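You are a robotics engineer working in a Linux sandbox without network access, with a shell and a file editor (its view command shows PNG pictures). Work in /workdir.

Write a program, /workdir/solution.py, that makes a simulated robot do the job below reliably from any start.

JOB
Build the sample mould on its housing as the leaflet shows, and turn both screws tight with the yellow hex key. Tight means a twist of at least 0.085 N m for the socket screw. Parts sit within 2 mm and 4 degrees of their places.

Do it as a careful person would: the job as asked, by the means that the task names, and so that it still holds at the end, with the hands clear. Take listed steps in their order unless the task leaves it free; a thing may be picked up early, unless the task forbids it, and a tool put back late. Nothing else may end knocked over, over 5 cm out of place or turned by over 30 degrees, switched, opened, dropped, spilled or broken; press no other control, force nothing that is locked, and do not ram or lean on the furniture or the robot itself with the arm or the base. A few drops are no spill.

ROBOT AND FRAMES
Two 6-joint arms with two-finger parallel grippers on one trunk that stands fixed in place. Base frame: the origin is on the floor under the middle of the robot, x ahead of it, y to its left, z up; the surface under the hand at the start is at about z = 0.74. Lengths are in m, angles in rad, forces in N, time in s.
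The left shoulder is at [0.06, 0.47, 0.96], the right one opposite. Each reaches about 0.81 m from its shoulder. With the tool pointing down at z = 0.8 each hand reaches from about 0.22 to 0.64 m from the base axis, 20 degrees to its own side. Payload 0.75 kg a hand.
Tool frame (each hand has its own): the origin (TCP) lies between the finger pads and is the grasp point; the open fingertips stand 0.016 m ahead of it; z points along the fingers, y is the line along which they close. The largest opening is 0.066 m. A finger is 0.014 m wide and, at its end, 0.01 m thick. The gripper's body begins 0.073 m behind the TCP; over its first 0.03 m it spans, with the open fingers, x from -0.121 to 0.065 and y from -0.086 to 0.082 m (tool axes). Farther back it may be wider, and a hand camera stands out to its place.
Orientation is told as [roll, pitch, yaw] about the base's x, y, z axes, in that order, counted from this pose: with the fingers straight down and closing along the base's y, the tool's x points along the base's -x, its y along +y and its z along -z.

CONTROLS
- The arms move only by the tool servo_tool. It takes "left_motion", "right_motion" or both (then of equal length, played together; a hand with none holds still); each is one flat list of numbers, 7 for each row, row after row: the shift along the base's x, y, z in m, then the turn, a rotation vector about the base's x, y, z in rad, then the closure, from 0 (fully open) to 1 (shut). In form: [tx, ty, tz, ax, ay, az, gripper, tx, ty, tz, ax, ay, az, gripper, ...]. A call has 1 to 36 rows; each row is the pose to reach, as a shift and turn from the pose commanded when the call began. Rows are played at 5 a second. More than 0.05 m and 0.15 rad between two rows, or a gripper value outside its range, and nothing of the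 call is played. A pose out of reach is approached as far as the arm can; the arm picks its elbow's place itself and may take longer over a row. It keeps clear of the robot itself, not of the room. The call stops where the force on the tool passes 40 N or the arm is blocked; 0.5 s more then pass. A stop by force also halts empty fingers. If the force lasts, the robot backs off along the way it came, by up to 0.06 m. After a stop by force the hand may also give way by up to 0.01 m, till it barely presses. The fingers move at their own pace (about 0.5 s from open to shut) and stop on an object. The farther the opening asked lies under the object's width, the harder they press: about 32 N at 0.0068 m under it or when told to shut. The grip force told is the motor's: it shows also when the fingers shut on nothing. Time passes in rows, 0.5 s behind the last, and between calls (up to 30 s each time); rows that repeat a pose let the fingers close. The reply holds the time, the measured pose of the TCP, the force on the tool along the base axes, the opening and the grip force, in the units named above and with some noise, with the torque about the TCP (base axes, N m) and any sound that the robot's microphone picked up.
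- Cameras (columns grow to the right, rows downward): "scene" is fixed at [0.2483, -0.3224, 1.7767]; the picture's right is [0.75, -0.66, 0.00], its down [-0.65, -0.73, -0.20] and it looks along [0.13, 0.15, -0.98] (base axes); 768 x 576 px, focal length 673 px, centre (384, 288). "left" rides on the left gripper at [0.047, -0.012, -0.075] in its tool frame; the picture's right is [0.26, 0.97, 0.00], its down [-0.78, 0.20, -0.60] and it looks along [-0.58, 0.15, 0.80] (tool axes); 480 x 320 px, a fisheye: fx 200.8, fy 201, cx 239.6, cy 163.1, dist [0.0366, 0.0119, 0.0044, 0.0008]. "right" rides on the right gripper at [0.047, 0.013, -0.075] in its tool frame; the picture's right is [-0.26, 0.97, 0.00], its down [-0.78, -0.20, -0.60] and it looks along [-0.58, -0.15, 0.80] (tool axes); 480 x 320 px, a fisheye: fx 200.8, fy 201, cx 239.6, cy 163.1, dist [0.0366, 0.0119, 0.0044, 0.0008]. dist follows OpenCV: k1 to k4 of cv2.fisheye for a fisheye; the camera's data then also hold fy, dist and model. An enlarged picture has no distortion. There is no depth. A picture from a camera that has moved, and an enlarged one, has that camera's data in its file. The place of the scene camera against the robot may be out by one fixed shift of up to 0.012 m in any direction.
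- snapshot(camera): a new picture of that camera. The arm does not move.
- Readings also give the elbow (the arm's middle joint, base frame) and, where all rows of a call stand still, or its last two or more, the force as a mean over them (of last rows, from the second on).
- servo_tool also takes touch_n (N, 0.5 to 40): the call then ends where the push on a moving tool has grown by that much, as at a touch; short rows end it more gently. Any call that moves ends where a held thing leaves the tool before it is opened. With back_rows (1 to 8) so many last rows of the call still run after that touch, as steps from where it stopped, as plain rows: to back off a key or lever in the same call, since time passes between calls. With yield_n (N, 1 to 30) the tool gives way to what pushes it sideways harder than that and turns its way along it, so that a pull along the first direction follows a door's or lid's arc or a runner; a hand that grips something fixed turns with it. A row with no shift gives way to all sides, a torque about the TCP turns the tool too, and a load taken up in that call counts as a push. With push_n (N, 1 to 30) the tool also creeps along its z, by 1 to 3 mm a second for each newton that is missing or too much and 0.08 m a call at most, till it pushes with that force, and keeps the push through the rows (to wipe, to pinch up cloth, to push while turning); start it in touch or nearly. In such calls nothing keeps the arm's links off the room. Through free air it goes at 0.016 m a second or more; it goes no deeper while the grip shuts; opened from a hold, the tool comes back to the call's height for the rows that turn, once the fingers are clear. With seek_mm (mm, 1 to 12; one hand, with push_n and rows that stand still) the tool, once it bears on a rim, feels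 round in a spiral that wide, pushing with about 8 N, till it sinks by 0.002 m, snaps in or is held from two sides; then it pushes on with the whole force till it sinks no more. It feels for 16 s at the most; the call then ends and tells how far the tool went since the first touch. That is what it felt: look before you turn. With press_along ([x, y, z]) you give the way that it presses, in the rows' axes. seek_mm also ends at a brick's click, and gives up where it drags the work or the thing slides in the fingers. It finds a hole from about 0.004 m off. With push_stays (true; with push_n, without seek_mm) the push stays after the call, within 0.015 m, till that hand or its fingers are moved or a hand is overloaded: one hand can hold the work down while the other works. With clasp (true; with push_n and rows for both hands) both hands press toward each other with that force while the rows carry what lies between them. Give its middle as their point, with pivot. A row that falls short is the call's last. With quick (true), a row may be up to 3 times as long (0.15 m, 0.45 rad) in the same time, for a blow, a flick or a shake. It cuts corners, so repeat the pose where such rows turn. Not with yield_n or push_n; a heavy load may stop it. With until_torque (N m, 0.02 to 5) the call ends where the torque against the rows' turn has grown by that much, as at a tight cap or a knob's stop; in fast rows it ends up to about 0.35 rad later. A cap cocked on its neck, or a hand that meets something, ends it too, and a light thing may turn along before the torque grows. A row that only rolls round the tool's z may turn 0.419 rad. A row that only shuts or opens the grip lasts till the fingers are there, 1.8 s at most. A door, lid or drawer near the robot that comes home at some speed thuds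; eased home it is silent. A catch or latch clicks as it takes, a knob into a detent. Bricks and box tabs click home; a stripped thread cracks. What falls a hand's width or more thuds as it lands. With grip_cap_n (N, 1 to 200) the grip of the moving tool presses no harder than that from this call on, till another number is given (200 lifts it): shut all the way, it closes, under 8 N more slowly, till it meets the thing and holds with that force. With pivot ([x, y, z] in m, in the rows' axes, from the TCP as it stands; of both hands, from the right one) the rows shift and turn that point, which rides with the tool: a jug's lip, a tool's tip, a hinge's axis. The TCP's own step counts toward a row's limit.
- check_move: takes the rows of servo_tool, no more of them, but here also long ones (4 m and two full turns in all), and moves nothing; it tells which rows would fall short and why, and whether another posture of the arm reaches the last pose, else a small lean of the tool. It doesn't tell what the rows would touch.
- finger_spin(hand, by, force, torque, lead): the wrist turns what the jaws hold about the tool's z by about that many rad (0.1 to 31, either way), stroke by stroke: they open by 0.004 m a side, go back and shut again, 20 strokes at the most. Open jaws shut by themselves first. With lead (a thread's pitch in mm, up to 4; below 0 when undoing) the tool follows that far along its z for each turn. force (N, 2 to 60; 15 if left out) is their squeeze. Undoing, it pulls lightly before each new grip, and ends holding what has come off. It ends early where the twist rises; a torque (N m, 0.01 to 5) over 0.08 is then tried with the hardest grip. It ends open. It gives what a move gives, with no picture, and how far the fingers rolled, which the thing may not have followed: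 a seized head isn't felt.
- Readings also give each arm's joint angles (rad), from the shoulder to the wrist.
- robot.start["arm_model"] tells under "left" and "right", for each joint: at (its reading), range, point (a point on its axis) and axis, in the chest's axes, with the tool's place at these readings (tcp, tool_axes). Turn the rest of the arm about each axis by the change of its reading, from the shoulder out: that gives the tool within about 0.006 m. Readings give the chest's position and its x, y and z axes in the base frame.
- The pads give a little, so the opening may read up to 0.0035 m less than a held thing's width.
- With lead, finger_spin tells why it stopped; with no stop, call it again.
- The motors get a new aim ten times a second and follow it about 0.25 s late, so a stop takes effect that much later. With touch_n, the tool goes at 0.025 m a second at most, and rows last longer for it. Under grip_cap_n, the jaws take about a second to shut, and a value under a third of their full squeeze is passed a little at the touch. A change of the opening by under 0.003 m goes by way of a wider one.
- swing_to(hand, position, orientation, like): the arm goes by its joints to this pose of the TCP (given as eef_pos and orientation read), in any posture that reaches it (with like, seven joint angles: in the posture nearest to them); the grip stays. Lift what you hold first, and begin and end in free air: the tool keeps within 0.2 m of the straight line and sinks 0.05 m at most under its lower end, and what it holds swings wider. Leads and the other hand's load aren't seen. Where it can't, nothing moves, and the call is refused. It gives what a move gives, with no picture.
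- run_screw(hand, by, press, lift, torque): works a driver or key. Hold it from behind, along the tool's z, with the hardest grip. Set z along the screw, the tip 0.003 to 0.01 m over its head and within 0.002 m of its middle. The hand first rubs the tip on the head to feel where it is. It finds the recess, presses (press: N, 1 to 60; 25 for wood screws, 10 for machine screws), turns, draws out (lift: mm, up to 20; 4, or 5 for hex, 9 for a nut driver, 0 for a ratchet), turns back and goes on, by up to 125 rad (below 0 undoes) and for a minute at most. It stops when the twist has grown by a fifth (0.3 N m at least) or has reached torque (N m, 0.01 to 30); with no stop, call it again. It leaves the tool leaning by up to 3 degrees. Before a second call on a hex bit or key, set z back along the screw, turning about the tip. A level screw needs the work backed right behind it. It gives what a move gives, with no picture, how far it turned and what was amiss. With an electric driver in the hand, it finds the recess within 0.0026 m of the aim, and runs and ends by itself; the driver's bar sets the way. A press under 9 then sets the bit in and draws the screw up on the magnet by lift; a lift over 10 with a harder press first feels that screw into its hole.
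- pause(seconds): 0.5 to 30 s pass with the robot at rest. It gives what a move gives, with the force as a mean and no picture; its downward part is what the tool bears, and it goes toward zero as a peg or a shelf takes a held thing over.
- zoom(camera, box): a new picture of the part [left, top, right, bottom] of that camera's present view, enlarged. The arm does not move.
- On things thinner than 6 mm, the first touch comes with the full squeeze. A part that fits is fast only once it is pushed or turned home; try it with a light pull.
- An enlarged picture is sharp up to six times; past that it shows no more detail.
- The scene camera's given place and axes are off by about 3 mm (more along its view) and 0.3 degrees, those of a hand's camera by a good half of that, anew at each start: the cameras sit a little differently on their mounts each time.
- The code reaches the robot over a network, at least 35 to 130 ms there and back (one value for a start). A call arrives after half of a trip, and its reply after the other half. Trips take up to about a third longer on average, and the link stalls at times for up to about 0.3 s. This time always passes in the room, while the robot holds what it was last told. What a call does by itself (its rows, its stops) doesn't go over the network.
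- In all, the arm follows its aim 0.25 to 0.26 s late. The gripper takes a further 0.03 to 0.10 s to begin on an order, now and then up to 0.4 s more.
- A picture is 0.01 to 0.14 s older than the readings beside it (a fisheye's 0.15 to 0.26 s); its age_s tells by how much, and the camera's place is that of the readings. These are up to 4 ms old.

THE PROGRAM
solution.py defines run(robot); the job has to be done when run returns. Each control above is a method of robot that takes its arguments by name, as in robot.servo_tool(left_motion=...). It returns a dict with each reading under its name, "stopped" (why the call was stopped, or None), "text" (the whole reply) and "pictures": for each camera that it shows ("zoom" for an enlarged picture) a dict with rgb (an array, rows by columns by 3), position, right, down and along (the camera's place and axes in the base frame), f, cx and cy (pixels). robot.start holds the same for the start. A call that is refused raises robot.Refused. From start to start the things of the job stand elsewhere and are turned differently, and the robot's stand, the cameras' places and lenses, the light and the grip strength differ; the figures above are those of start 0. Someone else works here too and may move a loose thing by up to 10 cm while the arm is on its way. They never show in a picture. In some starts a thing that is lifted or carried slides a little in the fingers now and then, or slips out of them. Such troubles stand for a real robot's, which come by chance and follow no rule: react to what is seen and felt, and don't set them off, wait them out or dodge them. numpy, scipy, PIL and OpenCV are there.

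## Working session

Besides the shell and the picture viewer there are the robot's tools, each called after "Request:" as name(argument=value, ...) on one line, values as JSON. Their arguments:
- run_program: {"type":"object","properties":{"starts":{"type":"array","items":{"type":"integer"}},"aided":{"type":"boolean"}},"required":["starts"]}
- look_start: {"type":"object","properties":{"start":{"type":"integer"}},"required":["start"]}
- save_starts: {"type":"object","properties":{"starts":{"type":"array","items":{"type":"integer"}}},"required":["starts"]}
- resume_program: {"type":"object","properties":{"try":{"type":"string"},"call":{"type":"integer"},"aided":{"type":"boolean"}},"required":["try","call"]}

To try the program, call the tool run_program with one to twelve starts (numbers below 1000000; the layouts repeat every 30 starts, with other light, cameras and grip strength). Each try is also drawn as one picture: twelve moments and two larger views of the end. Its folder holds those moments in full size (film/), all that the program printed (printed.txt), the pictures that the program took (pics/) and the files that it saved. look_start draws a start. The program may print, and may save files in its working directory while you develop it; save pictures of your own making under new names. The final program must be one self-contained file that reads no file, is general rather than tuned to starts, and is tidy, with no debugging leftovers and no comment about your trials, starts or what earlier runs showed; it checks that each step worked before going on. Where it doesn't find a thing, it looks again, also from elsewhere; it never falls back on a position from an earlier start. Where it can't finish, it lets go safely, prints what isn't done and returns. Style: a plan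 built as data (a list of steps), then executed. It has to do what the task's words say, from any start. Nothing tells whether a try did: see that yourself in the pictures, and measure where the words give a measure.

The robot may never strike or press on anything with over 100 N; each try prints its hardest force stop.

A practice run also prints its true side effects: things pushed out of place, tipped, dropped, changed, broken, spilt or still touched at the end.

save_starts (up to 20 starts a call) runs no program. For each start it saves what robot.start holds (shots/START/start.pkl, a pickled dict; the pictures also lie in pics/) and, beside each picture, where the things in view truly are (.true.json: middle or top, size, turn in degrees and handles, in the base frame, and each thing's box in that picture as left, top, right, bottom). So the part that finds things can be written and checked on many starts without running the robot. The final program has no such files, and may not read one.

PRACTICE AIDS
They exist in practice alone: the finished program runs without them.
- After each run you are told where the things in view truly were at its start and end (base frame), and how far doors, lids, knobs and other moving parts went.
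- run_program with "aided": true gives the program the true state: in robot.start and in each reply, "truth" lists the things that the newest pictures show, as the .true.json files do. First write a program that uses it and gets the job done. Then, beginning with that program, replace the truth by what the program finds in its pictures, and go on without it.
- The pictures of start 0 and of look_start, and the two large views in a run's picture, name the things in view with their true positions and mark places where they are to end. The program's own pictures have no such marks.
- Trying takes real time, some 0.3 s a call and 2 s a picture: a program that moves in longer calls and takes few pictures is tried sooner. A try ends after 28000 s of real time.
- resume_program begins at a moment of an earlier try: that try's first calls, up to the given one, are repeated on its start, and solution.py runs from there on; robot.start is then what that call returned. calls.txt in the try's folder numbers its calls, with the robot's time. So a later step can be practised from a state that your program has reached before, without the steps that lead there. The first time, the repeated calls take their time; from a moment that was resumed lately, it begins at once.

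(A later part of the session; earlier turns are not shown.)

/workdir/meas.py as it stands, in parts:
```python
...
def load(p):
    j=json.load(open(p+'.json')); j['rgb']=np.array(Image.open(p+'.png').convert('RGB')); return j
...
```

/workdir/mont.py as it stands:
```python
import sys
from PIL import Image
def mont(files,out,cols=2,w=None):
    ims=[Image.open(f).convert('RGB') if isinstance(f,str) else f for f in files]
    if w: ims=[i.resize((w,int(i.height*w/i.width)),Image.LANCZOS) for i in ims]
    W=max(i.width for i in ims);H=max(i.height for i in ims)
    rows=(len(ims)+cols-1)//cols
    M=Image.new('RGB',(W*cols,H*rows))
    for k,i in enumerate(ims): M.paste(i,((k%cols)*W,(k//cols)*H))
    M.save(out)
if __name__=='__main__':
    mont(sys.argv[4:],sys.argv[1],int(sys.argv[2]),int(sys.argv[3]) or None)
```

View /workdir/v/a.png

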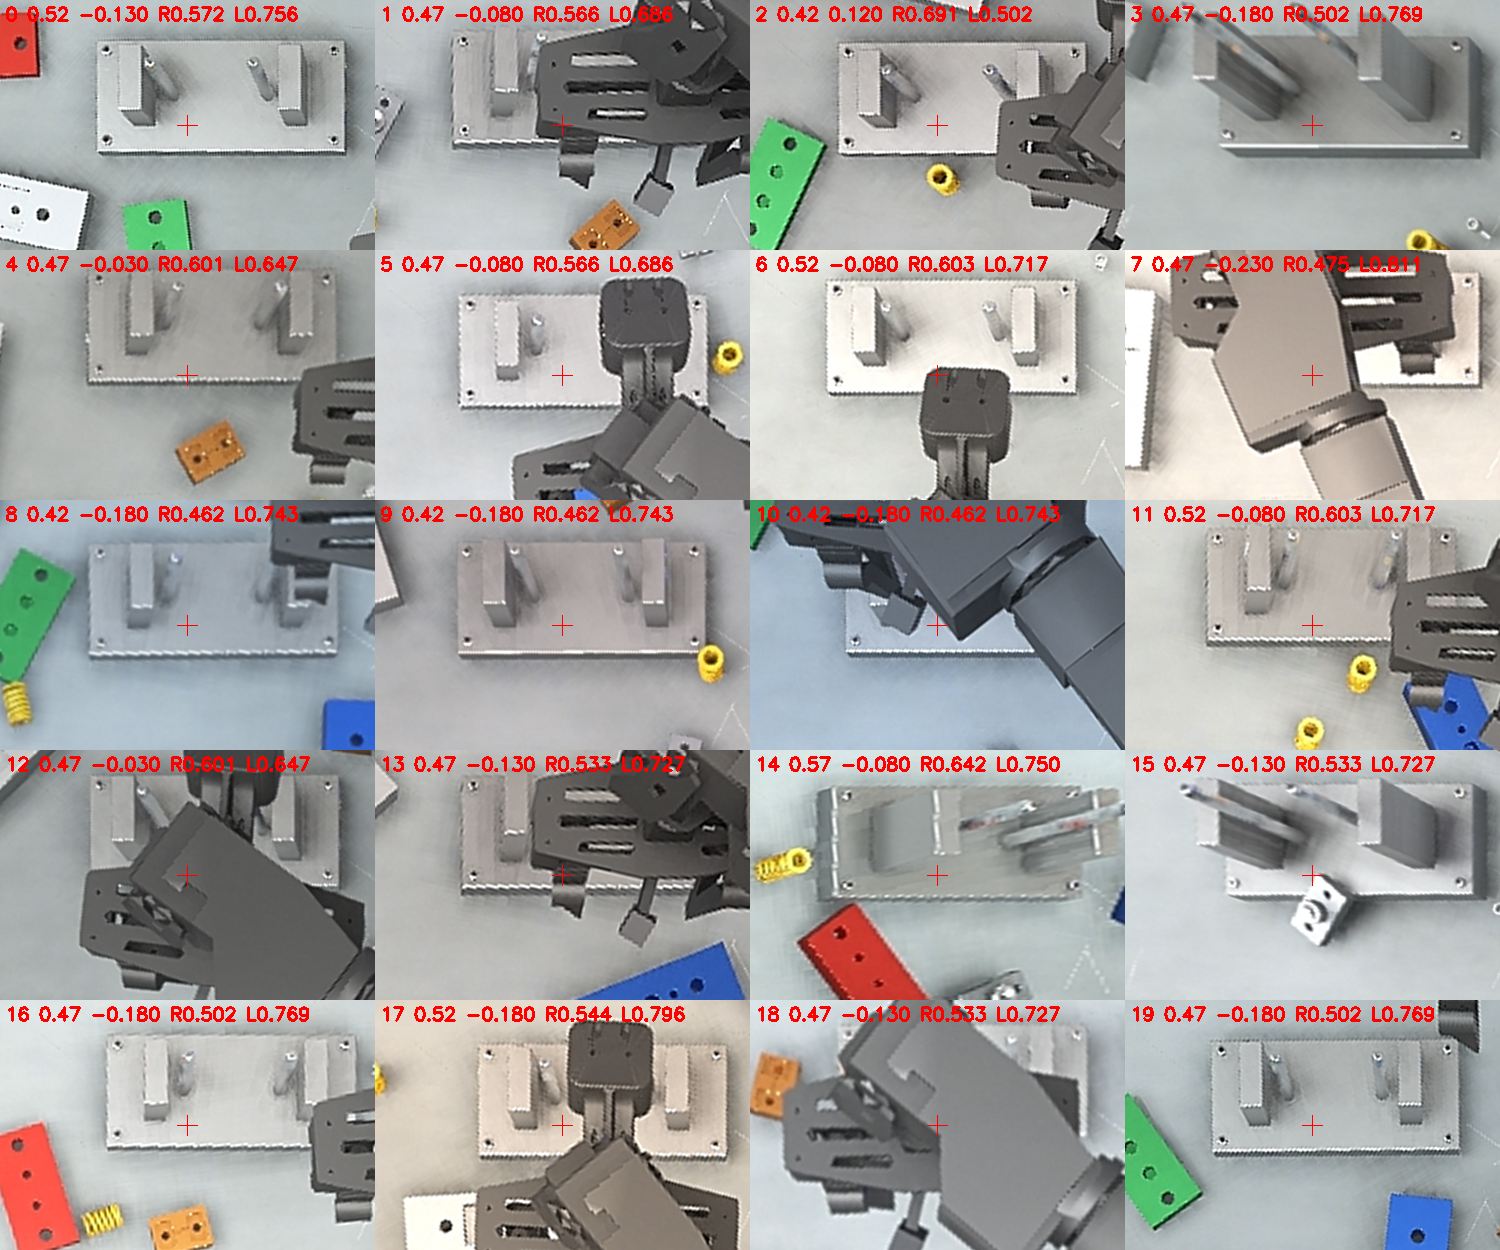

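```bash
cd /workdir; cat > solution.py <<'EOF'
import numpy as np, pickle, time
from scipy.spatial.transform import Rotation as Rot
LOG=[]
def rec(tag,r):
    LOG.append((tag,r)); return r
def show(tag,r,h='right'):
    print(tag,r['time'],r[h+'_eef_pos'],r[h+'_orientation'],r[h+'_wrist_force'],r[h+'_joint angles'],r['stopped'],list(r.get('pictures',{})))
def run(robot):
    t0=time.time()
    r=rec('sw',robot.swing_to(hand='left',position=[0.3,0.45,1.0],orientation=[0,0,0])); print(r['text']); print(r.keys(), time.time()-t0)
    r=rec('sw',robot.swing_to(hand='right',position=[0.50,-0.375,0.86],orientation=[0,0,0])); show('sw',r); print(time.time()-t0)
    r=rec('mv',robot.servo_tool(right_motion=[0,0,0,0,0,0,0]*3)); print(r['text']); print(r.keys(), time.time()-t0)
    r=rec('snap',robot.snapshot(camera='right')); print(r['text']); print(r.keys(), time.time()-t0)
    r=rec('zoom',robot.zoom(camera='right',box=[120,60,360,240])); print(r['text']); print({k:v for k,v in r['pictures']['zoom'].items() if k!='rgb'},r['pictures']['zoom']['rgb'].shape, time.time()-t0)
    r=rec('zoom',robot.zoom(camera='right',box=[0,0,480,320])); print(r['text']); print({k:v for k,v in r['pictures']['zoom'].items() if k!='rgb'},r['pictures']['zoom']['rgb'].shape, time.time()-t0)
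    r=rec('zoom',robot.zoom(camera='right',box=[140,80,220,140])); print(r['text']); print({k:v for k,v in r['pictures']['zoom'].items() if k!='rgb'},r['pictures']['zoom']['rgb'].shape, time.time()-t0)
    for ax in range(3):
        for d in [1]*8+[-1]*12+[1]*4:
            m=[0,0,0,0,0,0,0]; m[ax]=d*0.001
            r=robot.servo_tool(right_motion=m); show(f'ax{ax} {d}',r)
    print(time.time()-t0)
    r=rec('mv',robot.servo_tool(right_motion=[0,0,0,0,0,0,1]*4)); show('shut',r)
    r=rec('zoom',robot.zoom(camera='right',box=[120,60,360,240]))
    r=robot.check_move(right_motion=[0.2,0,0,0,0,0,0]); print(r)
    pickle.dump(LOG,open('log.pkl','wb'))
EOF
```

```text
(no output)
```

Request:
run_program(starts=[0])

```text
start 0: the program ran to its end; ended at 67 s after 82 calls; force stops 0; side effects: none; picture: runs/003_start0/film.png
truly, at the start (base frame, m): ejector plate middle [0.416, -0.101, 0.745], turned -173.0 degrees; retainer plate middle [0.592, 0.051, 0.745], turned -87.0 degrees; core plate middle [0.462, 0.029, 0.75], turned -102.0 degrees; core insert middle [0.384, -0.186, 0.748], turned -89.0 degrees; cavity plate middle [0.55, -0.375, 0.75], turned -91.0 degrees; sprue bush middle [0.357, -0.547, 0.753], turned -26.0 degrees; ejector pin middle [0.38, 0.055, 0.78], turned -90.0 degrees; return spring middle [0.657, -0.167, 0.754], turned 146.0 degrees; ejector pin middle [0.38, 0.018, 0.78], turned -90.0 degrees; return spring middle [0.405, -0.381, 0.754], turned 110.0 degrees; socket screw middle [0.295, -0.217, 0.75], turned -8.0 degrees; socket screw middle [0.315, -0.311, 0.75], turned 170.0 degrees; t-handle hex key middle [0.47, -0.53, 0.796], turned -90.0 degrees
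truly, at the end (base frame, m): ejector plate middle [0.416, -0.101, 0.745], turned -173.0 degrees; retainer plate middle [0.592, 0.051, 0.745], turned -87.0 degrees; core plate middle [0.462, 0.029, 0.75], turned -102.0 degrees; core insert middle [0.384, -0.186, 0.748], turned -89.0 degrees; cavity plate middle [0.55, -0.375, 0.75], turned -91.0 degrees; sprue bush middle [0.357, -0.547, 0.753], turned -26.0 degrees; ejector pin middle [0.38, 0.055, 0.78], turned -90.0 degrees; return spring middle [0.657, -0.167, 0.754], turned 146.0 degrees; ejector pin middle [0.38, 0.018, 0.78], turned -90.0 degrees; return spring middle [0.405, -0.381, 0.754], turned 110.0 degrees; socket screw middle [0.295, -0.217, 0.75], turned -8.0 degrees; socket screw middle [0.315, -0.311, 0.75], turned 170.0 degrees; t-handle hex key middle [0.47, -0.53, 0.796], turned -90.0 degrees; leaflet middle [0.794, -0.253, 0.873], turned -91.0 degrees
954, -0.376, 0.852] [-0.007, 0.037, -0.002] [0.9, 0.1, -1.3] [0.213, 0.48, 0.0, 1.602, 0.0, 1.098, 0.213] None []
ax2 -1 55.0 [0.496, -0.3757, 0.8521] [-0.007, 0.033, -0.002] [-0.5, 0.9, -1.6] [0.213, 0.48, 0.0, 1.602, 0.0, 1.094, 0.213] None []
ax2 -1 55.9 [0.4971, -0.3756, 0.8521] [-0.005, 0.03, -0.002] [9.0, 1.3, 0.3] [0.213, 0.48, 0.0, 1.602, 0.0, 1.089, 0.213] None []
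ax2 -1 56.7 [0.4974, -0.3755, 0.852] [-0.005, 0.026, -0.002] [8.8, 2.6, 1.0] [0.213, 0.48, 0.0, 1.602, 0.0, 1.087, 0.213] None []
ax2 -1 57.5 [0.4976, -0.3755, 0.852] [-0.005, 0.026, -0.002] [6.8, 1.0, 1.8] [0.213, 0.48, 0.0, 1.602, 0.0, 1.086, 0.213] None []
ax2 -1 58.3 [0.498, -0.3753, 0.852] [-0.005, 0.023, -0.002] [4.9, 1.3, 2.6] [0.213, 0.48, 0.0, 1.604, 0.0, 1.084, 0.213] None []
ax2 -1 59.1 [0.4967, -0.3756, 0.8501] [-0.005, 0.024, -0.002] [8.3, 2.2, 1.7] [0.213, 0.48, 0.0, 1.611, 0.0, 1.077, 0.213] None []
ax2 -1 60.0 [0.4967, -0.3757, 0.85] [-0.005, 0.023, -0.002] [3.8, 1.5, 1.2] [0.213, 0.48, 0.0, 1.611, 0.0, 1.075, 0.213] None []
ax2 -1 60.8 [0.4966, -0.3757, 0.8499] [-0.005, 0.024, -0.002] [3.1, 0.7, 0.7] [0.213, 0.48, 0.0, 1.611, 0.0, 1.075, 0.213] None []
ax2 -1 61.6 [0.4972, -0.3755, 0.8497] [-0.003, 0.02, -0.001] [-0.3, 0.0, 2.5] [0.213, 0.48, 0.0, 1.611, 0.0, 1.072, 0.213] None []
ax2 1 62.4 [0.4972, -0.3755, 0.8496] [-0.003, 0.02, -0.001] [-1.4, -0.5, 0.6] [0.213, 0.48, 0.0, 1.611, 0.0, 1.072, 0.213] None []
ax2 1 63.2 [0.4972, -0.3755, 0.8496] [-0.003, 0.021, -0.001] [-2.9, -1.4, -2.0] [0.213, 0.48, 0.0, 1.611, 0.0, 1.072, 0.213] None []
ax2 1 64.0 [0.4967, -0.3756, 0.8496] [-0.005, 0.023, -0.002] [-1.7, 0.2, -1.8] [0.213, 0.48, 0.0, 1.611, 0.0, 1.073, 0.213] None []
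ax2 1 64.8 [0.4965, -0.3757, 0.8498] [-0.005, 0.026, -0.002] [-3.2, 0.1, -1.0] [0.213, 0.48, 0.0, 1.611, 0.0, 1.077, 0.213] None []
61.97875189781189
shut 66.7 [0.4963, -0.3762, 0.8501] [-0.009, 0.027, -0.002] [-4.7, -1.4, -2.2] [0.213, 0.48, 0.0, 1.611, -0.003, 1.079, 0.215] None []
{'stopped': None, 'text': 'right hand would fall short: row 1 (row 1: joint 2 at its end (1 is at the shoulder); short by 0.05 m and 0.0 rad; no clear posture reaches the last pose from here; it does with the tool turned by [0.0, -0.524, 0.0] rad about the base axes)', 'right hand would fall short': 'row 1 (row 1: joint 2 at its end (1 is at the shoulder); short by 0.05 m and 0.0 rad; no clear posture reaches the last pose from here; it does with the tool turned by [0.0, -0.524, 0.0] rad about the base axes)', 'pictures': {}}
```

```bash
cd /workdir; ls runs runs/*/ | head -40; cut -c1-220 runs/003_start0/printed.txt | head -150
```

```text
runs:
002_start0
003_start0

runs/002_start0/:
calls.txt
film
film.png
pics
printed.txt
solution.py

runs/003_start0/:
calls.txt
film
film.png
log.pkl
pics
printed.txt
solution.py
time: 2.6
left_eef_pos: [0.3005, 0.4491, 0.9949]
left_orientation: [0.004, 0.026, -0.005]
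left_wrist_force: [9.1, -2.0, 3.8]
left_torque: [0.09, 0.35, 0.04]
left_grip_width: 0.0661
left_grasp_force: 0.1
left_joint angles: [0.087, -0.346, 0.0, 2.145, -0.002, 1.37, 0.082]
left_elbow: [0.0156, 0.4731, 1.2629]
right_eef_pos: [0.3501, -0.3533, 1.026]
right_orientation: [-0.003, 0.008, 0.002]
right_wrist_force: [1.9, -0.1, 1.3]
right_torque: [-0.07, 0.21, 0.02]
right_grip_width: 0.0661
right_grasp_force: 0.0
right_joint angles: [0.382, -0.14, 0.0, 1.843, 0.0, 1.449, 0.38]
right_elbow: [0.0743, -0.4628, 1.2672]
chest position: [-0.0, -0.0002, 0.9601]
chest axes: [[1.0, 0.0, 0.0], [0.0, 1.0, 0.0], [0.0, 0.0, 1.0]]
dict_keys(['stopped', 'text', 'time', 'left_eef_pos', 'left_orientation', 'left_wrist_force', 'left_torque', 'left_grip_width', 'left_grasp_force', 'left_joint angles', 'left_elbow', 'right_eef_pos', 'right_orientation',
sw 4.1 [0.4934, -0.3754, 0.8558] [-0.004, 0.019, -0.001] [-13.4, -2.0, 0.9] [0.215, 0.459, 0.0, 1.625, 0.002, 1.079, 0.213] None []
2.6973514556884766
time: 5.3
left_eef_pos: [0.2995, 0.4496, 0.9945]
left_orientation: [0.004, 0.026, -0.004]
left_wrist_force: [8.2, -1.8, 2.3]
left_mean force: [8.71, -1.64, 3.01]
left_torque: [0.08, 0.31, 0.05]
left_grip_width: 0.0661
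left_grasp_force: 0.1
left_joint angles: [0.086, -0.349, 0.0, 2.149, -0.002, 1.368, 0.082]
left_elbow: [0.0156, 0.4731, 1.2629]
right_eef_pos: [0.4943, -0.3757, 0.8554]
right_orientation: [-0.001, 0.017, -0.002]
right_wrist_force: [-11.7, -2.5, 2.3]
right_mean force: [-12.66, -2.58, 1.42]
right_torque: [-0.14, 0.27, -0.03]
right_grip_width: 0.0661
right_grasp_force: 0.2
right_joint angles: [0.213, 0.461, 0.0, 1.623, 0.002, 1.077, 0.213]
right_elbow: [0.2405, -0.4298, 1.2001]
right joints allow a turn about the tool's z of: [2.793, -3.142]
chest position: [-0.0, -0.0002, 0.9601]
chest axes: [[1.0, 0.0, 0.0], [0.0, 1.0, 0.0], [0.0, 0.0, 1.0]]
dict_keys(['stopped', 'text', 'time', 'left_eef_pos', 'left_orientation', 'left_wrist_force', 'left_mean force', 'left_torque', 'left_grip_width', 'left_grasp_force', 'left_joint angles', 'left_elbow', 'right_eef_pos', '
taken
dict_keys(['stopped', 'text', 'taken', 'pictures']) 5.244665145874023
1.63 times; it has an f, cx and cy of its own
{'position': array([ 0.4481, -0.3637,  0.9321]), 'right': array([ 0.2584,  0.9661, -0.0054]), 'down': array([ 0.7854, -0.2068,  0.5835]), 'along': array([ 0.5626, -0.155 , -0.8121]), 'f': 328.2, 'cx': 238.8, 'cy': 269.1,
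0.56 times; it has an f, cx and cy of its own
{'position': array([ 0.4481, -0.3637,  0.9321]), 'right': array([ 0.2584,  0.9661, -0.0054]), 'down': array([ 0.7853, -0.2068,  0.5836]), 'along': array([ 0.5627, -0.155 , -0.812 ]), 'f': 111.9, 'cx': 239.8, 'cy': 239.8,
5.11 times; it has an f, cx and cy of its own
{'position': array([ 0.4482, -0.3637,  0.9321]), 'right': array([ 0.2584,  0.9661, -0.0053]), 'down': array([ 0.7853, -0.2068,  0.5837]), 'along': array([ 0.5627, -0.155 , -0.812 ]), 'f': 1026.8, 'cx': 580.7, 'cy': 541.4
ax0 1 6.5 [0.4952, -0.3756, 0.8554] [-0.001, 0.016, -0.002] [-13.1, -3.3, 0.8] [0.213, 0.461, 0.0, 1.621, 0.002, 1.077, 0.213] None []
ax0 1 7.4 [0.4957, -0.3756, 0.8547] [-0.001, 0.017, -0.002] [-13.6, -2.6, 2.2] [0.213, 0.466, 0.0, 1.618, 0.002, 1.077, 0.213] None []
ax0 1 8.2 [0.4978, -0.3758, 0.8554] [-0.002, 0.014, -0.001] [-14.3, -2.9, -0.3] [0.211, 0.468, 0.0, 1.611, 0.002, 1.077, 0.211] None []
ax0 1 9.0 [0.4989, -0.3755, 0.8548] [-0.002, 0.015, -0.001] [-15.0, -1.9, 0.0] [0.211, 0.473, 0.0, 1.604, 0.002, 1.082, 0.211] None []
ax0 1 9.8 [0.5004, -0.3751, 0.8547] [-0.002, 0.015, -0.001] [-14.6, -3.2, 0.3] [0.211, 0.478, 0.0, 1.595, 0.002, 1.084, 0.211] None []
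ax0 1 10.7 [0.5015, -0.375, 0.8546] [-0.002, 0.015, -0.001] [-14.7, -2.8, 0.8] [0.211, 0.482, 0.0, 1.59, 0.002, 1.086, 0.211] None []
ax0 1 11.5 [0.5024, -0.3748, 0.8547] [-0.002, 0.015, -0.001] [-14.7, -3.1, 0.6] [0.211, 0.483, 0.0, 1.585, 0.002, 1.087, 0.211] None []
ax0 1 12.3 [0.5024, -0.3748, 0.8537] [-0.002, 0.017, -0.002] [-12.3, -1.1, -0.1] [0.211, 0.487, 0.0, 1.585, 0.002, 1.087, 0.211] None []
ax0 -1 13.1 [0.5026, -0.3749, 0.8538] [-0.002, 0.016, -0.002] [-11.9, -2.8, 1.7] [0.211, 0.487, 0.0, 1.583, 0.002, 1.089, 0.211] None []
ax0 -1 13.9 [0.5028, -0.3749, 0.8538] [-0.002, 0.016, -0.002] [-9.0, -1.5, 1.3] [0.211, 0.487, 0.0, 1.583, 0.002, 1.089, 0.211] None []
ax0 -1 14.8 [0.5028, -0.3749, 0.8537] [-0.002, 0.016, -0.002] [-2.2, -1.3, 0.6] [0.211, 0.487, 0.0, 1.583, 0.002, 1.087, 0.211] None []
ax0 -1 15.6 [0.5027, -0.3749, 0.8536] [-0.002, 0.016, -0.002] [3.8, 2.2, 2.5] [0.211, 0.487, 0.0, 1.583, 0.002, 1.087, 0.211] None []
ax0 -1 16.4 [0.5025, -0.375, 0.8535] [-0.002, 0.017, -0.002] [6.4, 1.5, 2.6] [0.211, 0.487, 0.0, 1.585, 0.002, 1.087, 0.211] None []
ax0 -1 17.2 [0.5005, -0.3757, 0.8518] [-0.003, 0.023, -0.002] [9.7, 1.5, 1.5] [0.211, 0.487, 0.0, 1.592, 0.002, 1.087, 0.211] None []
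ax0 -1 18.0 [0.499, -0.3758, 0.8506] [-0.005, 0.026, -0.002] [10.5, 1.8, 0.9] [0.211, 0.487, 0.0, 1.595, 0.002, 1.086, 0.211] None []
ax0 -1 18.9 [0.4983, -0.3761, 0.8497] [-0.005, 0.028, -0.002] [9.7, 1.7, 0.8] [0.211, 0.487, 0.0, 1.6, 0.002, 1.084, 0.211] None []
ax0 -1 19.7 [0.4962, -0.3762, 0.848] [-0.005, 0.033, -0.003] [11.8, 1.6, -0.3] [0.211, 0.487, 0.0, 1.607, 0.002, 1.082, 0.213] None []
ax0 -1 20.5 [0.4953, -0.3762, 0.8469] [-0.007, 0.033, -0.004] [11.8, 2.3, -1.1] [0.211, 0.487, 0.0, 1.613, 0.002, 1.079, 0.213] None []
ax0 -1 21.3 [0.4941, -0.3766, 0.8463] [-0.007, 0.036, -0.003] [13.2, 2.0, -1.2] [0.211, 0.485, 0.0, 1.616, 0.002, 1.077, 0.213] None []
ax0 -1 22.1 [0.4927, -0.3764, 0.8448] [-0.007, 0.039, -0.003] [14.4, 2.7, -0.9] [0.211, 0.485, 0.0, 1.621, 0.002, 1.075, 0.213] None []
ax0 1 23.0 [0.4925, -0.3764, 0.8448] [-0.007, 0.039, -0.002] [13.0, 2.3, -1.4] [0.211, 0.485, 0.0, 1.621, 0.002, 1.073, 0.213] None []
ax0 1 23.8 [0.4925, -0.3762, 0.8449] [-0.007, 0.039, -0.003] [4.1, 0.9, -3.9] [0.213, 0.485, 0.0, 1.621, 0.002, 1.073, 0.213] None []
ax0 1 24.7 [0.4926, -0.3762, 0.8451] [-0.007, 0.037, -0.002] [-4.5, -1.1, -3.4] [0.213, 0.485, 0.0, 1.621, 0.002, 1.075, 0.213] None []
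ax0 1 25.5 [0.4932, -0.3762, 0.8454] [-0.007, 0.037, -0.002] [-6.9, -1.8, -3.7] [0.213, 0.485, 0.0, 1.621, 0.002, 1.075, 0.213] None []
ax1 1 26.3 [0.4943, -0.3761, 0.8463] [-0.007, 0.033, -0.002] [-7.3, -1.2, -2.7] [0.213, 0.485, 0.0, 1.616, 0.002, 1.075, 0.213] None []
ax1 1 27.1 [0.4946, -0.376, 0.8466] [-0.007, 0.033, -0.002] [-6.6, -1.7, -3.8] [0.213, 0.485, 0.0, 1.616, 0.002, 1.075, 0.213] None []
ax1 1 27.9 [0.4939, -0.3743, 0.847] [-0.007, 0.035, -0.002] [-8.6, -3.0, -3.4] [0.216, 0.483, 0.0, 1.614, 0.002, 1.079, 0.218] None []
ax1 1 28.7 [0.4942, -0.3733, 0.8474] [-0.007, 0.033, -0.001] [-8.1, -1.8, -4.1] [0.218, 0.483, 0.0, 1.613, 0.002, 1.08, 0.22] None []
ax1 1 29.6 [0.4947, -0.3721, 0.8481] [-0.007, 0.032, -0.001] [-7.5, -2.2, -3.2] [0.222, 0.483, 0.0, 1.611, 0.002, 1.08, 0.222] None []
ax1 1 30.4 [0.4945, -0.3702, 0.8484] [-0.007, 0.032, -0.001] [-7.5, -3.0, -2.3] [0.225, 0.483, 0.0, 1.609, 0.002, 1.08, 0.225] None []
ax1 1 31.2 [0.4946, -0.3692, 0.8483] [-0.007, 0.03, -0.002] [-3.8, -1.1, -1.1] [0.227, 0.483, 0.0, 1.609, 0.002, 1.08, 0.227] None []
ax1 1 32.0 [0.4948, -0.3689, 0.8485] [-0.005, 0.029, -0.002] [-8.0, -2.1, -2.4] [0.229, 0.483, 0.0, 1.609, 0.002, 1.08, 0.229] None []
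ax1 -1 32.8 [0.4949, -0.3686, 0.8488] [-0.005, 0.029, -0.002] [-2.3, 0.2, -0.4] [0.229, 0.483, 0.0, 1.607, 0.002, 1.08, 0.229] None []
ax1 -1 33.6 [0.4951, -0.3689, 0.8489] [-0.005, 0.028, -0.002] [-6.4, -1.4, -2.0] [0.229, 0.483, 0.0, 1.607, 0.002, 1.08, 0.229] None []
ax1 -1 34.4 [0.4955, -0.3699, 0.8488] [-0.005, 0.028, -0.002] [-1.5, 0.6, -1.2] [0.225, 0.483, 0.0, 1.607, 0.002, 1.08, 0.225] None []
ax1 -1 35.3 [0.4959, -0.371, 0.8492] [-0.005, 0.028, -0.002] [-3.7, 0.0, -1.2] [0.223, 0.483, 0.0, 1.607, 0.002, 1.08, 0.223] None []
ax1 -1 36.1 [0.4961, -0.3717, 0.849] [-0.005, 0.028, -0.002] [-3.6, 0.3, -1.9] [0.222, 0.483, 0.0, 1.606, 0.002, 1.08, 0.222] None []
ax1 -1 36.9 [0.4962, -0.3725, 0.8494] [-0.005, 0.028, -0.002] [5.6, 2.3, 0.7] [0.22, 0.483, 0.0, 1.607, 0.002, 1.08, 0.22] None []
ax1 -1 37.7 [0.4963, -0.3732, 0.8492] [-0.005, 0.028, -0.002] [4.4, 2.2, -0.6] [0.218, 0.483, 0.0, 1.607, 0.0, 1.08, 0.218] None []
ax1 -1 38.5 [0.4966, -0.3743, 0.8493] [-0.005, 0.028, -0.002] [5.2, 1.8, -0.1] [0.216, 0.483, 0.0, 1.607, 0.0, 1.08, 0.216] None []
ax1 -1 39.4 [0.4968, -0.3755, 0.849] [-0.005, 0.028, -0.003] [4.8, 1.1, -0.2] [0.213, 0.483, 0.0, 1.607, 0.0, 1.08, 0.215] None []
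ax1 -1 40.2 [0.4968, -0.3766, 0.8492] [-0.005, 0.028, -0.003] [5.4, 1.5, -1.0] [0.211, 0.483, 0.0, 1.607, 0.0, 1.08, 0.213] None []
ax1 -1 41.0 [0.4969, -0.3774, 0.8492] [-0.005, 0.028, -0.003] [4.3, 2.2, -0.4] [0.208, 0.483, 0.0, 1.607, 0.0, 1.08, 0.209] None []
ax1 -1 41.8 [0.4972, -0.3792, 0.8489] [-0.005, 0.028, -0.002] [9.6, 2.4, 0.8] [0.206, 0.483, 0.0, 1.609, 0.0, 1.08, 0.206] None []
ax1 1 42.6 [0.4971, -0.3792, 0.8488] [-0.005, 0.028, -0.002] [7.2, 0.9, 0.9] [0.204, 0.483, 0.0, 1.609, 0.0, 1.08, 0.206] None []
ax1 1 43.4 [0.4967, -0.3793, 0.8486] [-0.005, 0.029, -0.002] [11.0, 1.5, 0.4] [0.204, 0.483, 0.0, 1.611, 0.0, 1.079, 0.206] None []
ax1 1 44.4 [0.4962, -0.3785, 0.8487] [-0.005, 0.029, -0.002] [7.7, 1.5, 1.1] [0.206, 0.483, 0.0, 1.611, 0.0, 1.079, 0.208] None []
ax1 1 45.2 [0.4961, -0.3784, 0.8487] [-0.005, 0.029, -0.002] [5.0, 0.2, -0.2] [0.208, 0.482, 0.0, 1.611, 0.0, 1.079, 0.208] None []
ax2 1 46.0 [0.4961, -0.3784, 0.8486] [-0.005, 0.029, -0.002] [3.6, 1.0, -2.1] [0.208, 0.482, 0.0, 1.611, 0.0, 1.079, 0.208] None []
ax2 1 46.8 [0.496, -0.3783, 0.8487] [-0.005, 0.029, -0.002] [3.7, -0.3, -1.6] [0.208, 0.482, 0.0, 1.611, 0.0, 1.079, 0.208] None []
ax2 1 47.6 [0.4954, -0.3779, 0.8489] [-0.007, 0.033, -0.002] [-2.6, -0.9, -3.7] [0.208, 0.482, 0.0, 1.611, 0.0, 1.082, 0.209] None []
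ax2 1 48.4 [0.4952, -0.3777, 0.8491] [-0.007, 0.033, -0.002] [-5.6, 0.0, -3.2] [0.208, 0.482, 0.0, 1.611, 0.0, 1.084, 0.209] None []
ax2 1 49.3 [0.4951, -0.3771, 0.8492] [-0.007, 0.035, -0.002] [-2.6, -1.2, -4.3] [0.211, 0.482, 0.0, 1.611, 0.0, 1.086, 0.211] None []
ax2 1 50.1 [0.4943, -0.3763, 0.8495] [-0.007, 0.037, -0.002] [-2.1, -0.3, -3.9] [0.213, 0.482, 0.0, 1.609, 0.0, 1.089, 0.213] None []
ax2 1 50.9 [0.4941, -0.3762, 0.8497] [-0.009, 0.038, -0.001] [1.7, 0.8, -4.6] [0.213, 0.482, 0.0, 1.609, 0.0, 1.091, 0.213] None []
ax2 1 51.7 [0.4938, -0.3765, 0.8505] [-0.009, 0.042, -0.002] [-5.6, -1.2, -6.4] [0.213, 0.482, 0.0, 1.607, 0.0, 1.096, 0.213] None []
ax2 -1 52.5 [0.4949, -0.3761, 0.8515] [-0.009, 0.038, -0.002] [-6.9, -1.3, -4.0] [0.213, 0.482, 0.0, 1.602, 0.0, 1.098, 0.213] None []
ax2 -1 53.3 [0.4952, -0.376, 0.8518] [-0.009, 0.038, -0.002] [-3.4, -1.3, -2.3] [0.213, 0.482, 0.0, 1.602, 0.0, 1.098, 0.213] None []
ax2 -1 54.2 [0.4954, -0.376, 0.852] [-0.007, 0.037, -0.002] [0.9, 0.1, -1.3] [0.213, 0.48, 0.0, 1.602, 0.0, 1.098, 0.213] None []
ax2 -1 55.0 [0.496, -0.3757, 0.8521] [-0.007, 0.033, -0.002] [-0.5, 0.9, -1.6] [0.213, 0.48, 0.0, 1.602, 0.0, 1.094, 0.213] None []
ax2 -1 55.9 [0.4971, -0.3756, 0.8521] [-0.005, 0.03, -0.002] [9.0, 1.3, 0.3] [0.213, 0.48, 0.0, 1.602, 0.0, 1.089, 0.213] None []
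ax2 -1 56.7 [0.4974, -0.3755, 0.852] [-0.005, 0.026, -0.002] [8.8, 2.6, 1.0] [0.213, 0.48, 0.0, 1.602, 0.0, 1.087, 0.213] None []
ax2 -1 57.5 [0.4976, -0.3755, 0.852] [-0.005, 0.026, -0.002] [6.8, 1.0, 1.8] [0.213, 0.48, 0.0, 1.602, 0.0, 1.086, 0.213] None []
ax2 -1 58.3 [0.498, -0.3753, 0.852] [-0.005, 0.023, -0.002] [4.9, 1.3, 2.6] [0.213, 0.48, 0.0, 1.604, 0.0, 1.084, 0.213] None []
ax2 -1 59.1 [0.4967, -0.3756, 0.8501] [-0.005, 0.024, -0.002] [8.3, 2.2, 1.7] [0.213, 0.48, 0.0, 1.611, 0.0, 1.077, 0.213] None []
ax2 -1 60.0 [0.4967, -0.3757, 0.85] [-0.005, 0.023, -0.002] [3.8, 1.5, 1.2] [0.213, 0.48, 0.0, 1.611, 0.0, 1.075, 0.213] None []
ax2 -1 60.8 [0.4966, -0.3757, 0.8499] [-0.005, 0.024, -0.002] [3.1, 0.7, 0.7] [0.213, 0.48, 0.0, 1.611, 0.0, 1.075, 0.213] None []
ax2 -1 61.6 [0.4972, -0.3755, 0.8497] [-0.003, 0.02, -0.001] [-0.3, 0.0, 2.5] [0.213, 0.48, 0.0, 1.611, 0.0, 1.072, 0.213] None []
ax2 1 62.4 [0.4972, -0.3755, 0.8496] [-0.003, 0.02, -0.001] [-1.4, -0.5, 0.6] [0.213, 0.48, 0.0, 1.611, 0.0, 1.072, 0.213] None []
ax2 1 63.2 [0.4972, -0.3755, 0.8496] [-0.003, 0.021, -0.001] [-2.9, -1.4, -2.0] [0.213, 0.48, 0.0, 1.611, 0.0, 1.072, 0.213] None []
ax2 1 64.0 [0.4967, -0.3756, 0.8496] [-0.005, 0.023, -0.002] [-1.7, 0.2, -1.8] [0.213, 0.48, 0.0, 1.611, 0.0, 1.073, 0.213] None []
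ax2 1 64.8 [0.4965, -0.3757, 0.8498] [-0.005, 0.026, -0.002] [-3.2, 0.1, -1.0] [0.213, 0.48, 0.0, 1.611, 0.0, 1.077, 0.213] None []
61.97875189781189
shut 66.7 [0.4963, -0.3762, 0.8501] [-0.009, 0.027, -0.002] [-4.7, -1.4, -2.2] [0.213, 0.48, 0.0, 1.611, -0.003, 1.079, 0.215] None []
{'stopped': None, 'text': 'right hand would fall short: row 1 (row 1: joint 2 at its end (1 is at the shoulder); short by 0.05 m and 0.0 rad; no clear posture reaches the last pose from here; it does with the tool turned
```

```bash
cd /workdir; P=runs/003_start0/pics; ls $P; cat $P/00[2-9]*zoom.json; python3 mont.py v/a.png 3 0 $P/00[1-9]*.png
```

```text
000_left.json
000_left.png
000_right.json
000_right.png
000_scene.json
000_scene.png
005_right.json
005_right.png
006_zoom.json
006_zoom.png
007_zoom.json
007_zoom.png
008_zoom.json
008_zoom.png
092_zoom.json
092_zoom.png
{"position": [0.4481, -0.3637, 0.9321], "right": [0.2584, 0.9661, -0.0054], "down": [0.7854, -0.2068, 0.5835], "along": [0.5626, -0.155, -0.8121], "f": 328.2, "cx": 238.8, "cy": 269.1, "age_s": 0.199}{"position": [0.4481, -0.3637, 0.9321], "right": [0.2584, 0.9661, -0.0054], "down": [0.7853, -0.2068, 0.5836], "along": [0.5627, -0.155, -0.812], "f": 111.9, "cx": 239.8, "cy": 239.8, "age_s": 0.185}{"position": [0.4482, -0.3637, 0.9321], "right": [0.2584, 0.9661, -0.0053], "down": [0.7853, -0.2068, 0.5837], "along": [0.5627, -0.155, -0.812], "f": 1026.8, "cx": 580.7, "cy": 541.4, "age_s": 0.194}
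```

View /workdir/v/a.png

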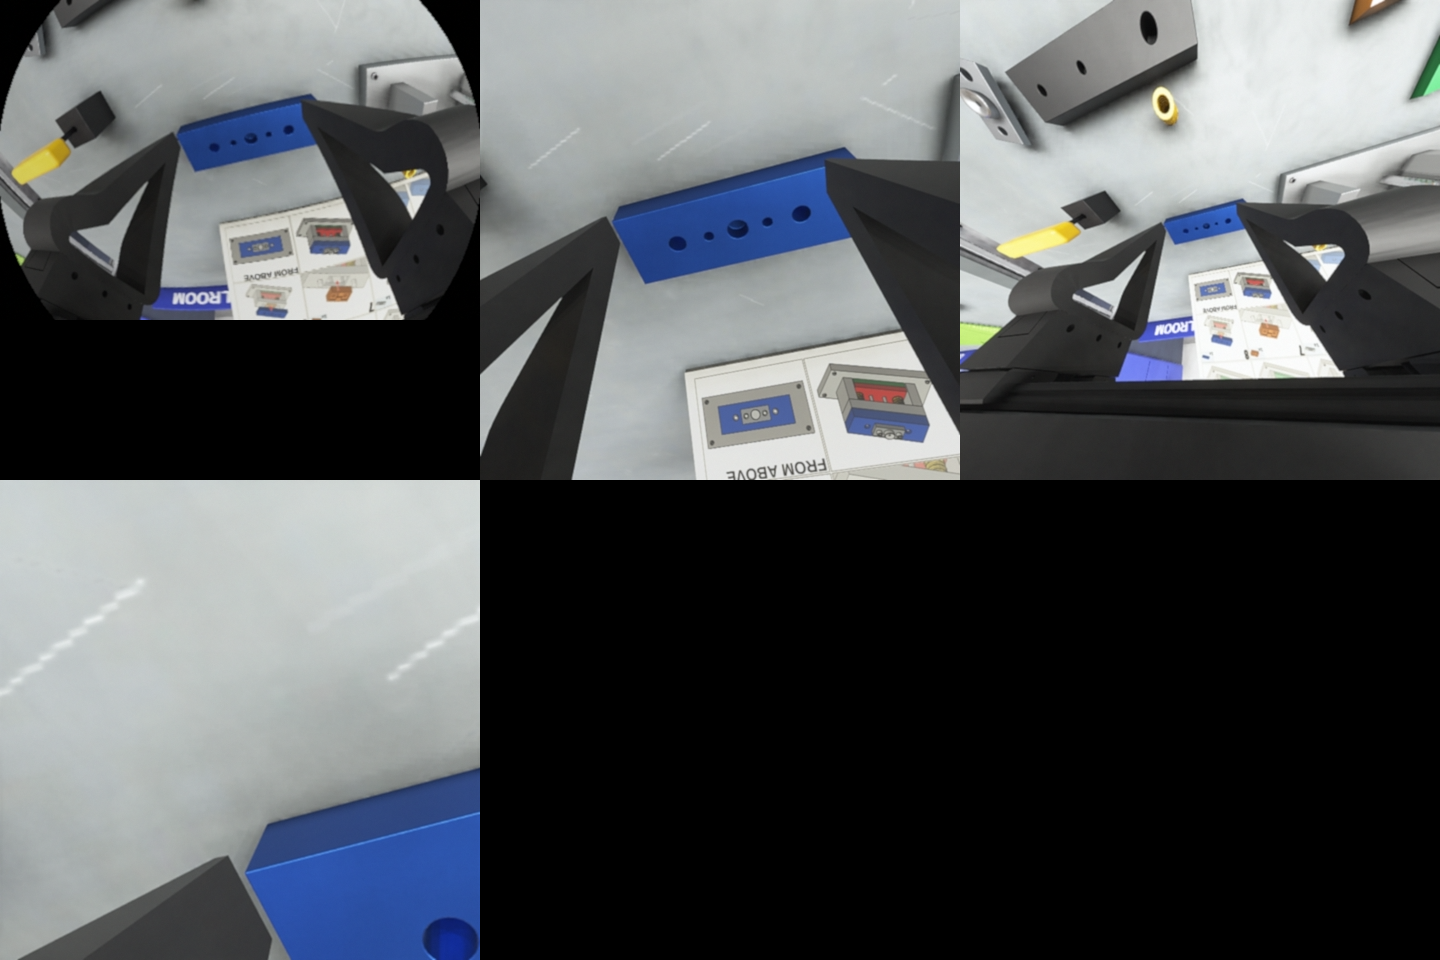

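```bash
cd /workdir; mkdir -p src; cat > src/a_kin.py <<'EOF'
import numpy as np
import cv2
from scipy.spatial.transform import Rotation

# ---------------------------------------------------------------- rigid motions

UP = np.array([0.0, 0.0, 1.0])
TOOL_DOWN = np.diag([-1.0, 1.0, -1.0])
MM = 0.001
DEG = np.pi / 180


def rot(vector):
    return cv2.Rodrigues(np.asarray(vector, float).reshape(3, 1))[0]


def rotvec(matrix):
    return Rotation.from_matrix(matrix[:3, :3]).as_rotvec()


def pose(position=(0, 0, 0), axes=None):
    T = np.eye(4)
    T[:3, 3] = position
    if axes is not None:
        T[:3, :3] = axes
    return T


def flat(position, yaw):
    return pose(position, rot(UP * yaw))


def inv(T):
    return pose(-T[:3, :3].T @ T[:3, 3], T[:3, :3].T)


def carry(T, points):
    return np.asarray(points, float) @ T[:3, :3].T + T[:3, 3]


def shifted(T, shift):
    return pose(T[:3, 3] + shift, T[:3, :3])


def turned(T, vector, about):
    R = rot(vector)
    return pose(about + R @ (T[:3, 3] - about), R @ T[:3, :3])


def between(A, B, share):
    turn = rotvec(B[:3, :3] @ A[:3, :3].T)
    return pose(A[:3, 3] + share * (B[:3, 3] - A[:3, 3]), rot(turn * share) @ A[:3, :3])


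def gap(A, B):
    """The shift and the turn that lead from A to B, as one vector of six."""
    return np.r_[B[:3, 3] - A[:3, 3], rotvec(B[:3, :3] @ A[:3, :3].T)]


def nudged(T, step):
    return pose(T[:3, 3] + step[:3], rot(step[3:]) @ T[:3, :3])


def norm(v):
    return float(np.linalg.norm(v))


def unit(v):
    return np.asarray(v, float) / max(norm(v), 1e-12)


def wrap(angle, period=2 * np.pi):
    return (angle + period / 2) % period - period / 2


def yaw_of(T):
    return np.arctan2(T[1, 0], T[0, 0])


def tilt_of(T):
    return np.arccos(np.clip(T[2, 2], -1, 1))


def heading(angle):
    return np.array([np.cos(angle), np.sin(angle), 0.0])


# ---------------------------------------------------------------- kinematics

class Chain:
    """Forward and inverse kinematics of one arm, built from the robot's arm model."""

    REAL = [0, 1, 3, 4, 5, 6]

    def __init__(self, model, chest):
        points = np.array(model['point'])[self.REAL] + chest
        self.limits = np.array(model['range'])[self.REAL]
        self.sign = np.sign(model['axis'][0][2])
        self.shoulder = points[1]
        self.upper = norm(points[2] - points[1])
        self.fore = norm(points[4] - points[2])
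        self.hand = norm(np.array(model['tcp']) + chest - points[4])
        arm = points[2] - points[1]
        outward = heading(self.sign * model['at'][0])
        self.crook = np.arctan2(arm @ outward, arm[2]) - model['at'][1]

    def frames(self, q):
        """The tool's pose and, for each joint, a point on its axis and the axis."""
        R1 = rot(UP * self.sign * q[0])
        side = R1[:, 1]
        elbow = self.shoulder + self.upper * (rot(side * (q[1] + self.crook)) @ UP)
        R3 = R1 @ rot([0, q[1] + q[2], 0])
        wrist = elbow + self.fore * R3[:, 2]
        R4 = R3 @ rot([0, 0, self.sign * q[3]])
        R5 = R4 @ rot([0, q[4], 0])
        R6 = R5 @ rot([0, 0, self.sign * q[5]])
        points = np.array([self.shoulder, self.shoulder, elbow, wrist, wrist, wrist])
        axes = np.array([UP * self.sign, side, side, self.sign * R3[:, 2], R4[:, 1], self.sign * R5[:, 2]])
        return pose(wrist + self.hand * R6[:, 2], R6), points, axes

    def fk(self, q):
        return self.frames(q)[0]

    def jacobian(self, q):
        T, points, axes = self.frames(q)
        return np.vstack([np.cross(axes, T[:3, 3] - points).T, axes.T])

    def ik(self, T):
        """Joint angles with the elbow up and the wrist unflipped, or None beyond reach."""
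        d = T[:3, 3] - self.hand * T[:3, 2] - self.shoulder
        reach = norm(d)
        cosine = (reach ** 2 - self.upper ** 2 - self.fore ** 2) / (2 * self.upper * self.fore)
        if abs(cosine) >= 1:
            return None
        bend = np.arccos(cosine)
        swing = np.arctan2(d[1], d[0])
        lean = np.arctan2(np.hypot(d[0], d[1]), d[2]) - np.arctan2(
            self.fore * np.sin(bend), self.upper + self.fore * cosine)
        W = (rot(UP * swing) @ rot([0, lean + bend, 0])).T @ T[:3, :3]
        return np.array([self.sign * swing, lean - self.crook, bend + self.crook,
                         self.sign * np.arctan2(W[1, 2], W[0, 2]), np.arccos(np.clip(W[2, 2], -1, 1)),
                         self.sign * np.arctan2(W[2, 1], -W[2, 0])])

    def room(self, q):
        """How far the nearest joint is from its end."""
        return float(min((q - self.limits[:, 0]).min(), (self.limits[:, 1] - q).min()))
EOF
cat > t1.py <<'EOF'
exec(open('src/a_kin.py').read())
import pickle
np.set_printoptions(precision=4,suppress=True,linewidth=150)
for s in (0,3,7):
  p=pickle.load(open(f'shots/{s}/start.pkl','rb'))
  for h in ('left','right'):
    c=Chain(p['arm_model'][h],np.array(p['chest position']))
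    q=np.array(p['arm_model'][h]['at'])[c.REAL]
    T=c.fk(q); Tm=pose(p[h+'_eef_pos'],Rotation.from_euler('xyz',p[h+'_orientation']).as_matrix()@TOOL_DOWN)
    print(h,c.upper,c.fore,c.hand,c.crook,gap(T,Tm),c.ik(Tm)-q, np.abs(c.frames(q)[2]-np.array(p['arm_model'][h]['axis'])[c.REAL]).max())
    pc=p['pictures'][h]; C=pose(pc['position'],np.array([pc['right'],pc['down'],pc['along']]).T)
    print((inv(Tm)@C)[:3].T.ravel())
EOF
python3 t1.py
```

```text
left 0.3058871687403707 0.30002696545477375 0.19972333363931213 0.19580299996682482 [ 0.0001  0.0003 -0.0002 -0.001  -0.0013  0.0015] [-0.0001 -0.0048  0.0095 -0.0007 -0.0061  0.0012] 0.00014954479302452597
[ 0.2543  0.9671 -0.002  -0.7762  0.2029 -0.597  -0.5768  0.1534  0.8023  0.0467 -0.0139 -0.0754]
right 0.30589315127998523 0.2999664481237859 0.19970971433558257 0.19607082690878047 [ 0.      0.0002 -0.0001  0.0012 -0.0012 -0.0008] [ 0.0001 -0.0006  0.0011  0.0007 -0.0021  0.0009] 9.38127798550386e-05
[-0.2572  0.9664  0.     -0.7756 -0.2064 -0.5965 -0.5764 -0.1534  0.8027  0.0476  0.0122 -0.0759]
left 0.3058142573524001 0.3000171661755373 0.19972385936587544 0.19588136683142077 [-0.0001 -0.0001  0.0002 -0.0002 -0.0002 -0.0002] [ 0.0003  0.0003 -0.0011 -0.0001  0.0005  0.0001] 0.00011726630389607973
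[ 0.2578  0.9662 -0.0003 -0.7753  0.2067 -0.5967 -0.5765  0.154   0.8024  0.0464 -0.0115 -0.0752]
right 0.30588378512108166 0.2998819267645184 0.19970793674764153 0.19618400034502353 [-0.0001 -0.0004  0.0002  0.0007 -0.0007 -0.0012] [-0.0008 -0.0015  0.0009  0.0002 -0.0004  0.0004] 4.606858145328463e-05
[-0.2548  0.9669  0.0006 -0.7763 -0.2042 -0.5963 -0.5764 -0.1524  0.8028  0.0467  0.0126 -0.0755]
left 0.3057845156315146 0.3000616436667639 0.1998228715637927 0.19593648491861193 [-0.0001  0.0001  0.0002 -0.0004 -0.0001  0.0007] [-0.     -0.0016  0.0024  0.0002 -0.0012  0.0007] 6.185194055474685e-05
[ 0.2553  0.9669  0.0003 -0.7742  0.2046 -0.5989 -0.5791  0.1526  0.8009  0.0461 -0.0115 -0.0751]
right 0.3058613411335275 0.2999977499915624 0.19970763630868 0.19578727694257622 [ 0.0002  0.0001  0.0001 -0.0001 -0.0018 -0.0002] [ 0.0004 -0.0005  0.0002 -0.0007 -0.0014  0.0005] 0.00016395017045591582
[-0.2572  0.9663 -0.0003 -0.7748 -0.2065 -0.5975 -0.5775 -0.1534  0.8019  0.0463  0.0122 -0.0757]
```

```bash
cd /workdir; cat > src/x_exp.py <<'EOF'
import pickle
LOG=[]
def tool(pos,yaw=0,tilt=0,az=0):
    R=rot(np.cross(heading(az),UP)*tilt)@rot(UP*yaw)@TOOL_DOWN
    return pose(pos,R)
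class XArm:
    def __init__(s,robot,h):
        s.robot=robot; s.h=h; s.chain=Chain(robot.start['arm_model'][h],np.array(robot.start['chest position'])); s.grip=0; s.take(robot.start); s.cmd=s.T
    def take(s,r):
        s.r=r; s.T=pose(r[s.h+'_eef_pos'],Rotation.from_euler('xyz',r[s.h+'_orientation']).as_matrix()@TOOL_DOWN); s.q=np.array(r[s.h+'_joint angles'])[s.chain.REAL]
    def swing(s,T):
        q=s.chain.ik(T)
        if q is None or s.chain.room(q)<0: print('no ik',T[:3,3],q); return False
        try:
            r=s.robot.swing_to(hand=s.h,position=T[:3,3].tolist(),orientation=Rotation.from_matrix(T[:3,:3]@TOOL_DOWN).as_euler('xyz').tolist(),like=np.insert(q,2,0).tolist())
        except s.robot.Refused as e:
            print('refused',e); return False
        s.take(r); s.cmd=T
        if r['stopped']: print(r['stopped'])
        return True
    def rows(s,Ts,grip=None,**k):
        if grip is not None: s.grip=grip
        m=[]
        for T in Ts: m+=gap(s.cmd,T).tolist()+[s.grip]
        r=s.robot.servo_tool(**{s.h+'_motion':m},**k); s.take(r); s.cmd=Ts[-1]
        if r['stopped']: print(r['stopped'])
        return r
    def move(s,T,step=0.03,**k):
        g=gap(s.cmd,T); n=int(max(1,np.ceil(norm(g[:3])/step),np.ceil(norm(g[3:])/0.14)))
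        return s.rows([between(s.cmd,T,(i+1)/n) for i in range(n)],**k)
    def shot(s,tag,box=None,cam=None):
        cam=cam or s.h
        p=s.robot.snapshot(camera=cam)['pictures'][cam] if box is None else s.robot.zoom(camera=cam,box=[int(b) for b in box])['pictures']['zoom']
        LOG.append(dict(tag=tag,hand=s.h,cam=cam,pic=p,T=s.T,q=s.q,cmd=s.cmd,r=s.r)); return p
def scene_zoom(arm,tag,X,times=6):
    c=arm.robot.start['pictures']['scene']; d=np.array(X)-c['position']; z=d@c['along']
    u=c['cx']+c['f']*(d@c['right'])/z; v=c['cy']+c['f']*(d@c['down'])/z
    w,h=384/times,288/times; u=np.clip(u,w,768-w); v=np.clip(v,h,576-h)
    return arm.shot(tag,[round(u-w),round(v-h),round(u-w)+2*w,round(v-h)+2*h],'scene')
def dump():
    pickle.dump(LOG,open('log.pkl','wb'))
EOF
cat > e2.py <<'EOF'
def run(robot):
    L=XArm(robot,'left'); R=XArm(robot,'right')
    L.swing(tool([0.15,0.72,1.05],1.2)); R.swing(tool([0.15,-0.72,1.05],-1.2))
    R.shot('all',None,'scene')
    for t in robot.start['truth']: scene_zoom(R,t['name'],t['centre'])
    scene_zoom(R,'housingA',[.55,-.11,.78]); scene_zoom(R,'housingB',[.55,-.19,.78]); scene_zoom(R,'bar',[.38,-.44,.75],5); scene_zoom(R,'pinbar',[.38,0,.75],5)
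    # gripper silhouettes
    for k,(ax,g) in enumerate([(np.array([[0,0,1],[0,-1,0],[1,0,0.]]).T,0),(np.array([[0,0,-1],[0,1,0],[1,0,0.]]).T,0),(np.array([[0,1,0],[0,0,1],[1,0,0.]]).T,0),(np.array([[0,1,0],[0,0,1],[1,0,0.]]).T,1),(np.array([[0,0,-1],[0,1,0],[1,0,0.]]).T,1)]):
        T=pose([0.46,-0.34,1.0],ax)
        if R.swing(T):
            R.rows([T]*4,g); scene_zoom(R,f'grip{k}',[0.38,-0.34,1.0],2.4); R.shot(f'fingers{k}',[120,60,360,240])
    R.rows([R.cmd]*3,0)
    rng=np.random.default_rng(0)
    for k in range(26):
        for _ in range(100):
            tg=[[.55,-.15,.78],[.55,-.375,.76],[.416,-.101,.75]][k%3]
            T=tool(np.array(tg)+[0,0,0.1],rng.uniform(-2.2,2.2),rng.uniform(0,0.6),rng.uniform(-0.5,1.5))
            T[:3,3]=np.array(tg)-carry(pose((0,0,0),T[:3,:3]),[-0.04,0,0.09 if k%3==0 else 0.075])
            q=R.chain.ik(T)
            if q is not None and R.chain.room(q)>0.1 and q[2]>0.5 and T[2,3]>0.85 and carry(T,[-0.12,0,-0.08])[0]<0.64: break
        else: continue
        up=shifted(R.cmd,[0,0,0.08])
        if k: R.move(up)
        if R.swing(shifted(T,[-0.01,0,0.07])):
            R.move(T); R.rows([T]*2); R.shot(f'view{k}',[100,30,380,250])
    dump()
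EOF
cat src/a_kin.py src/x_exp.py e2.py > solution.py
```

```text
(no output)
```

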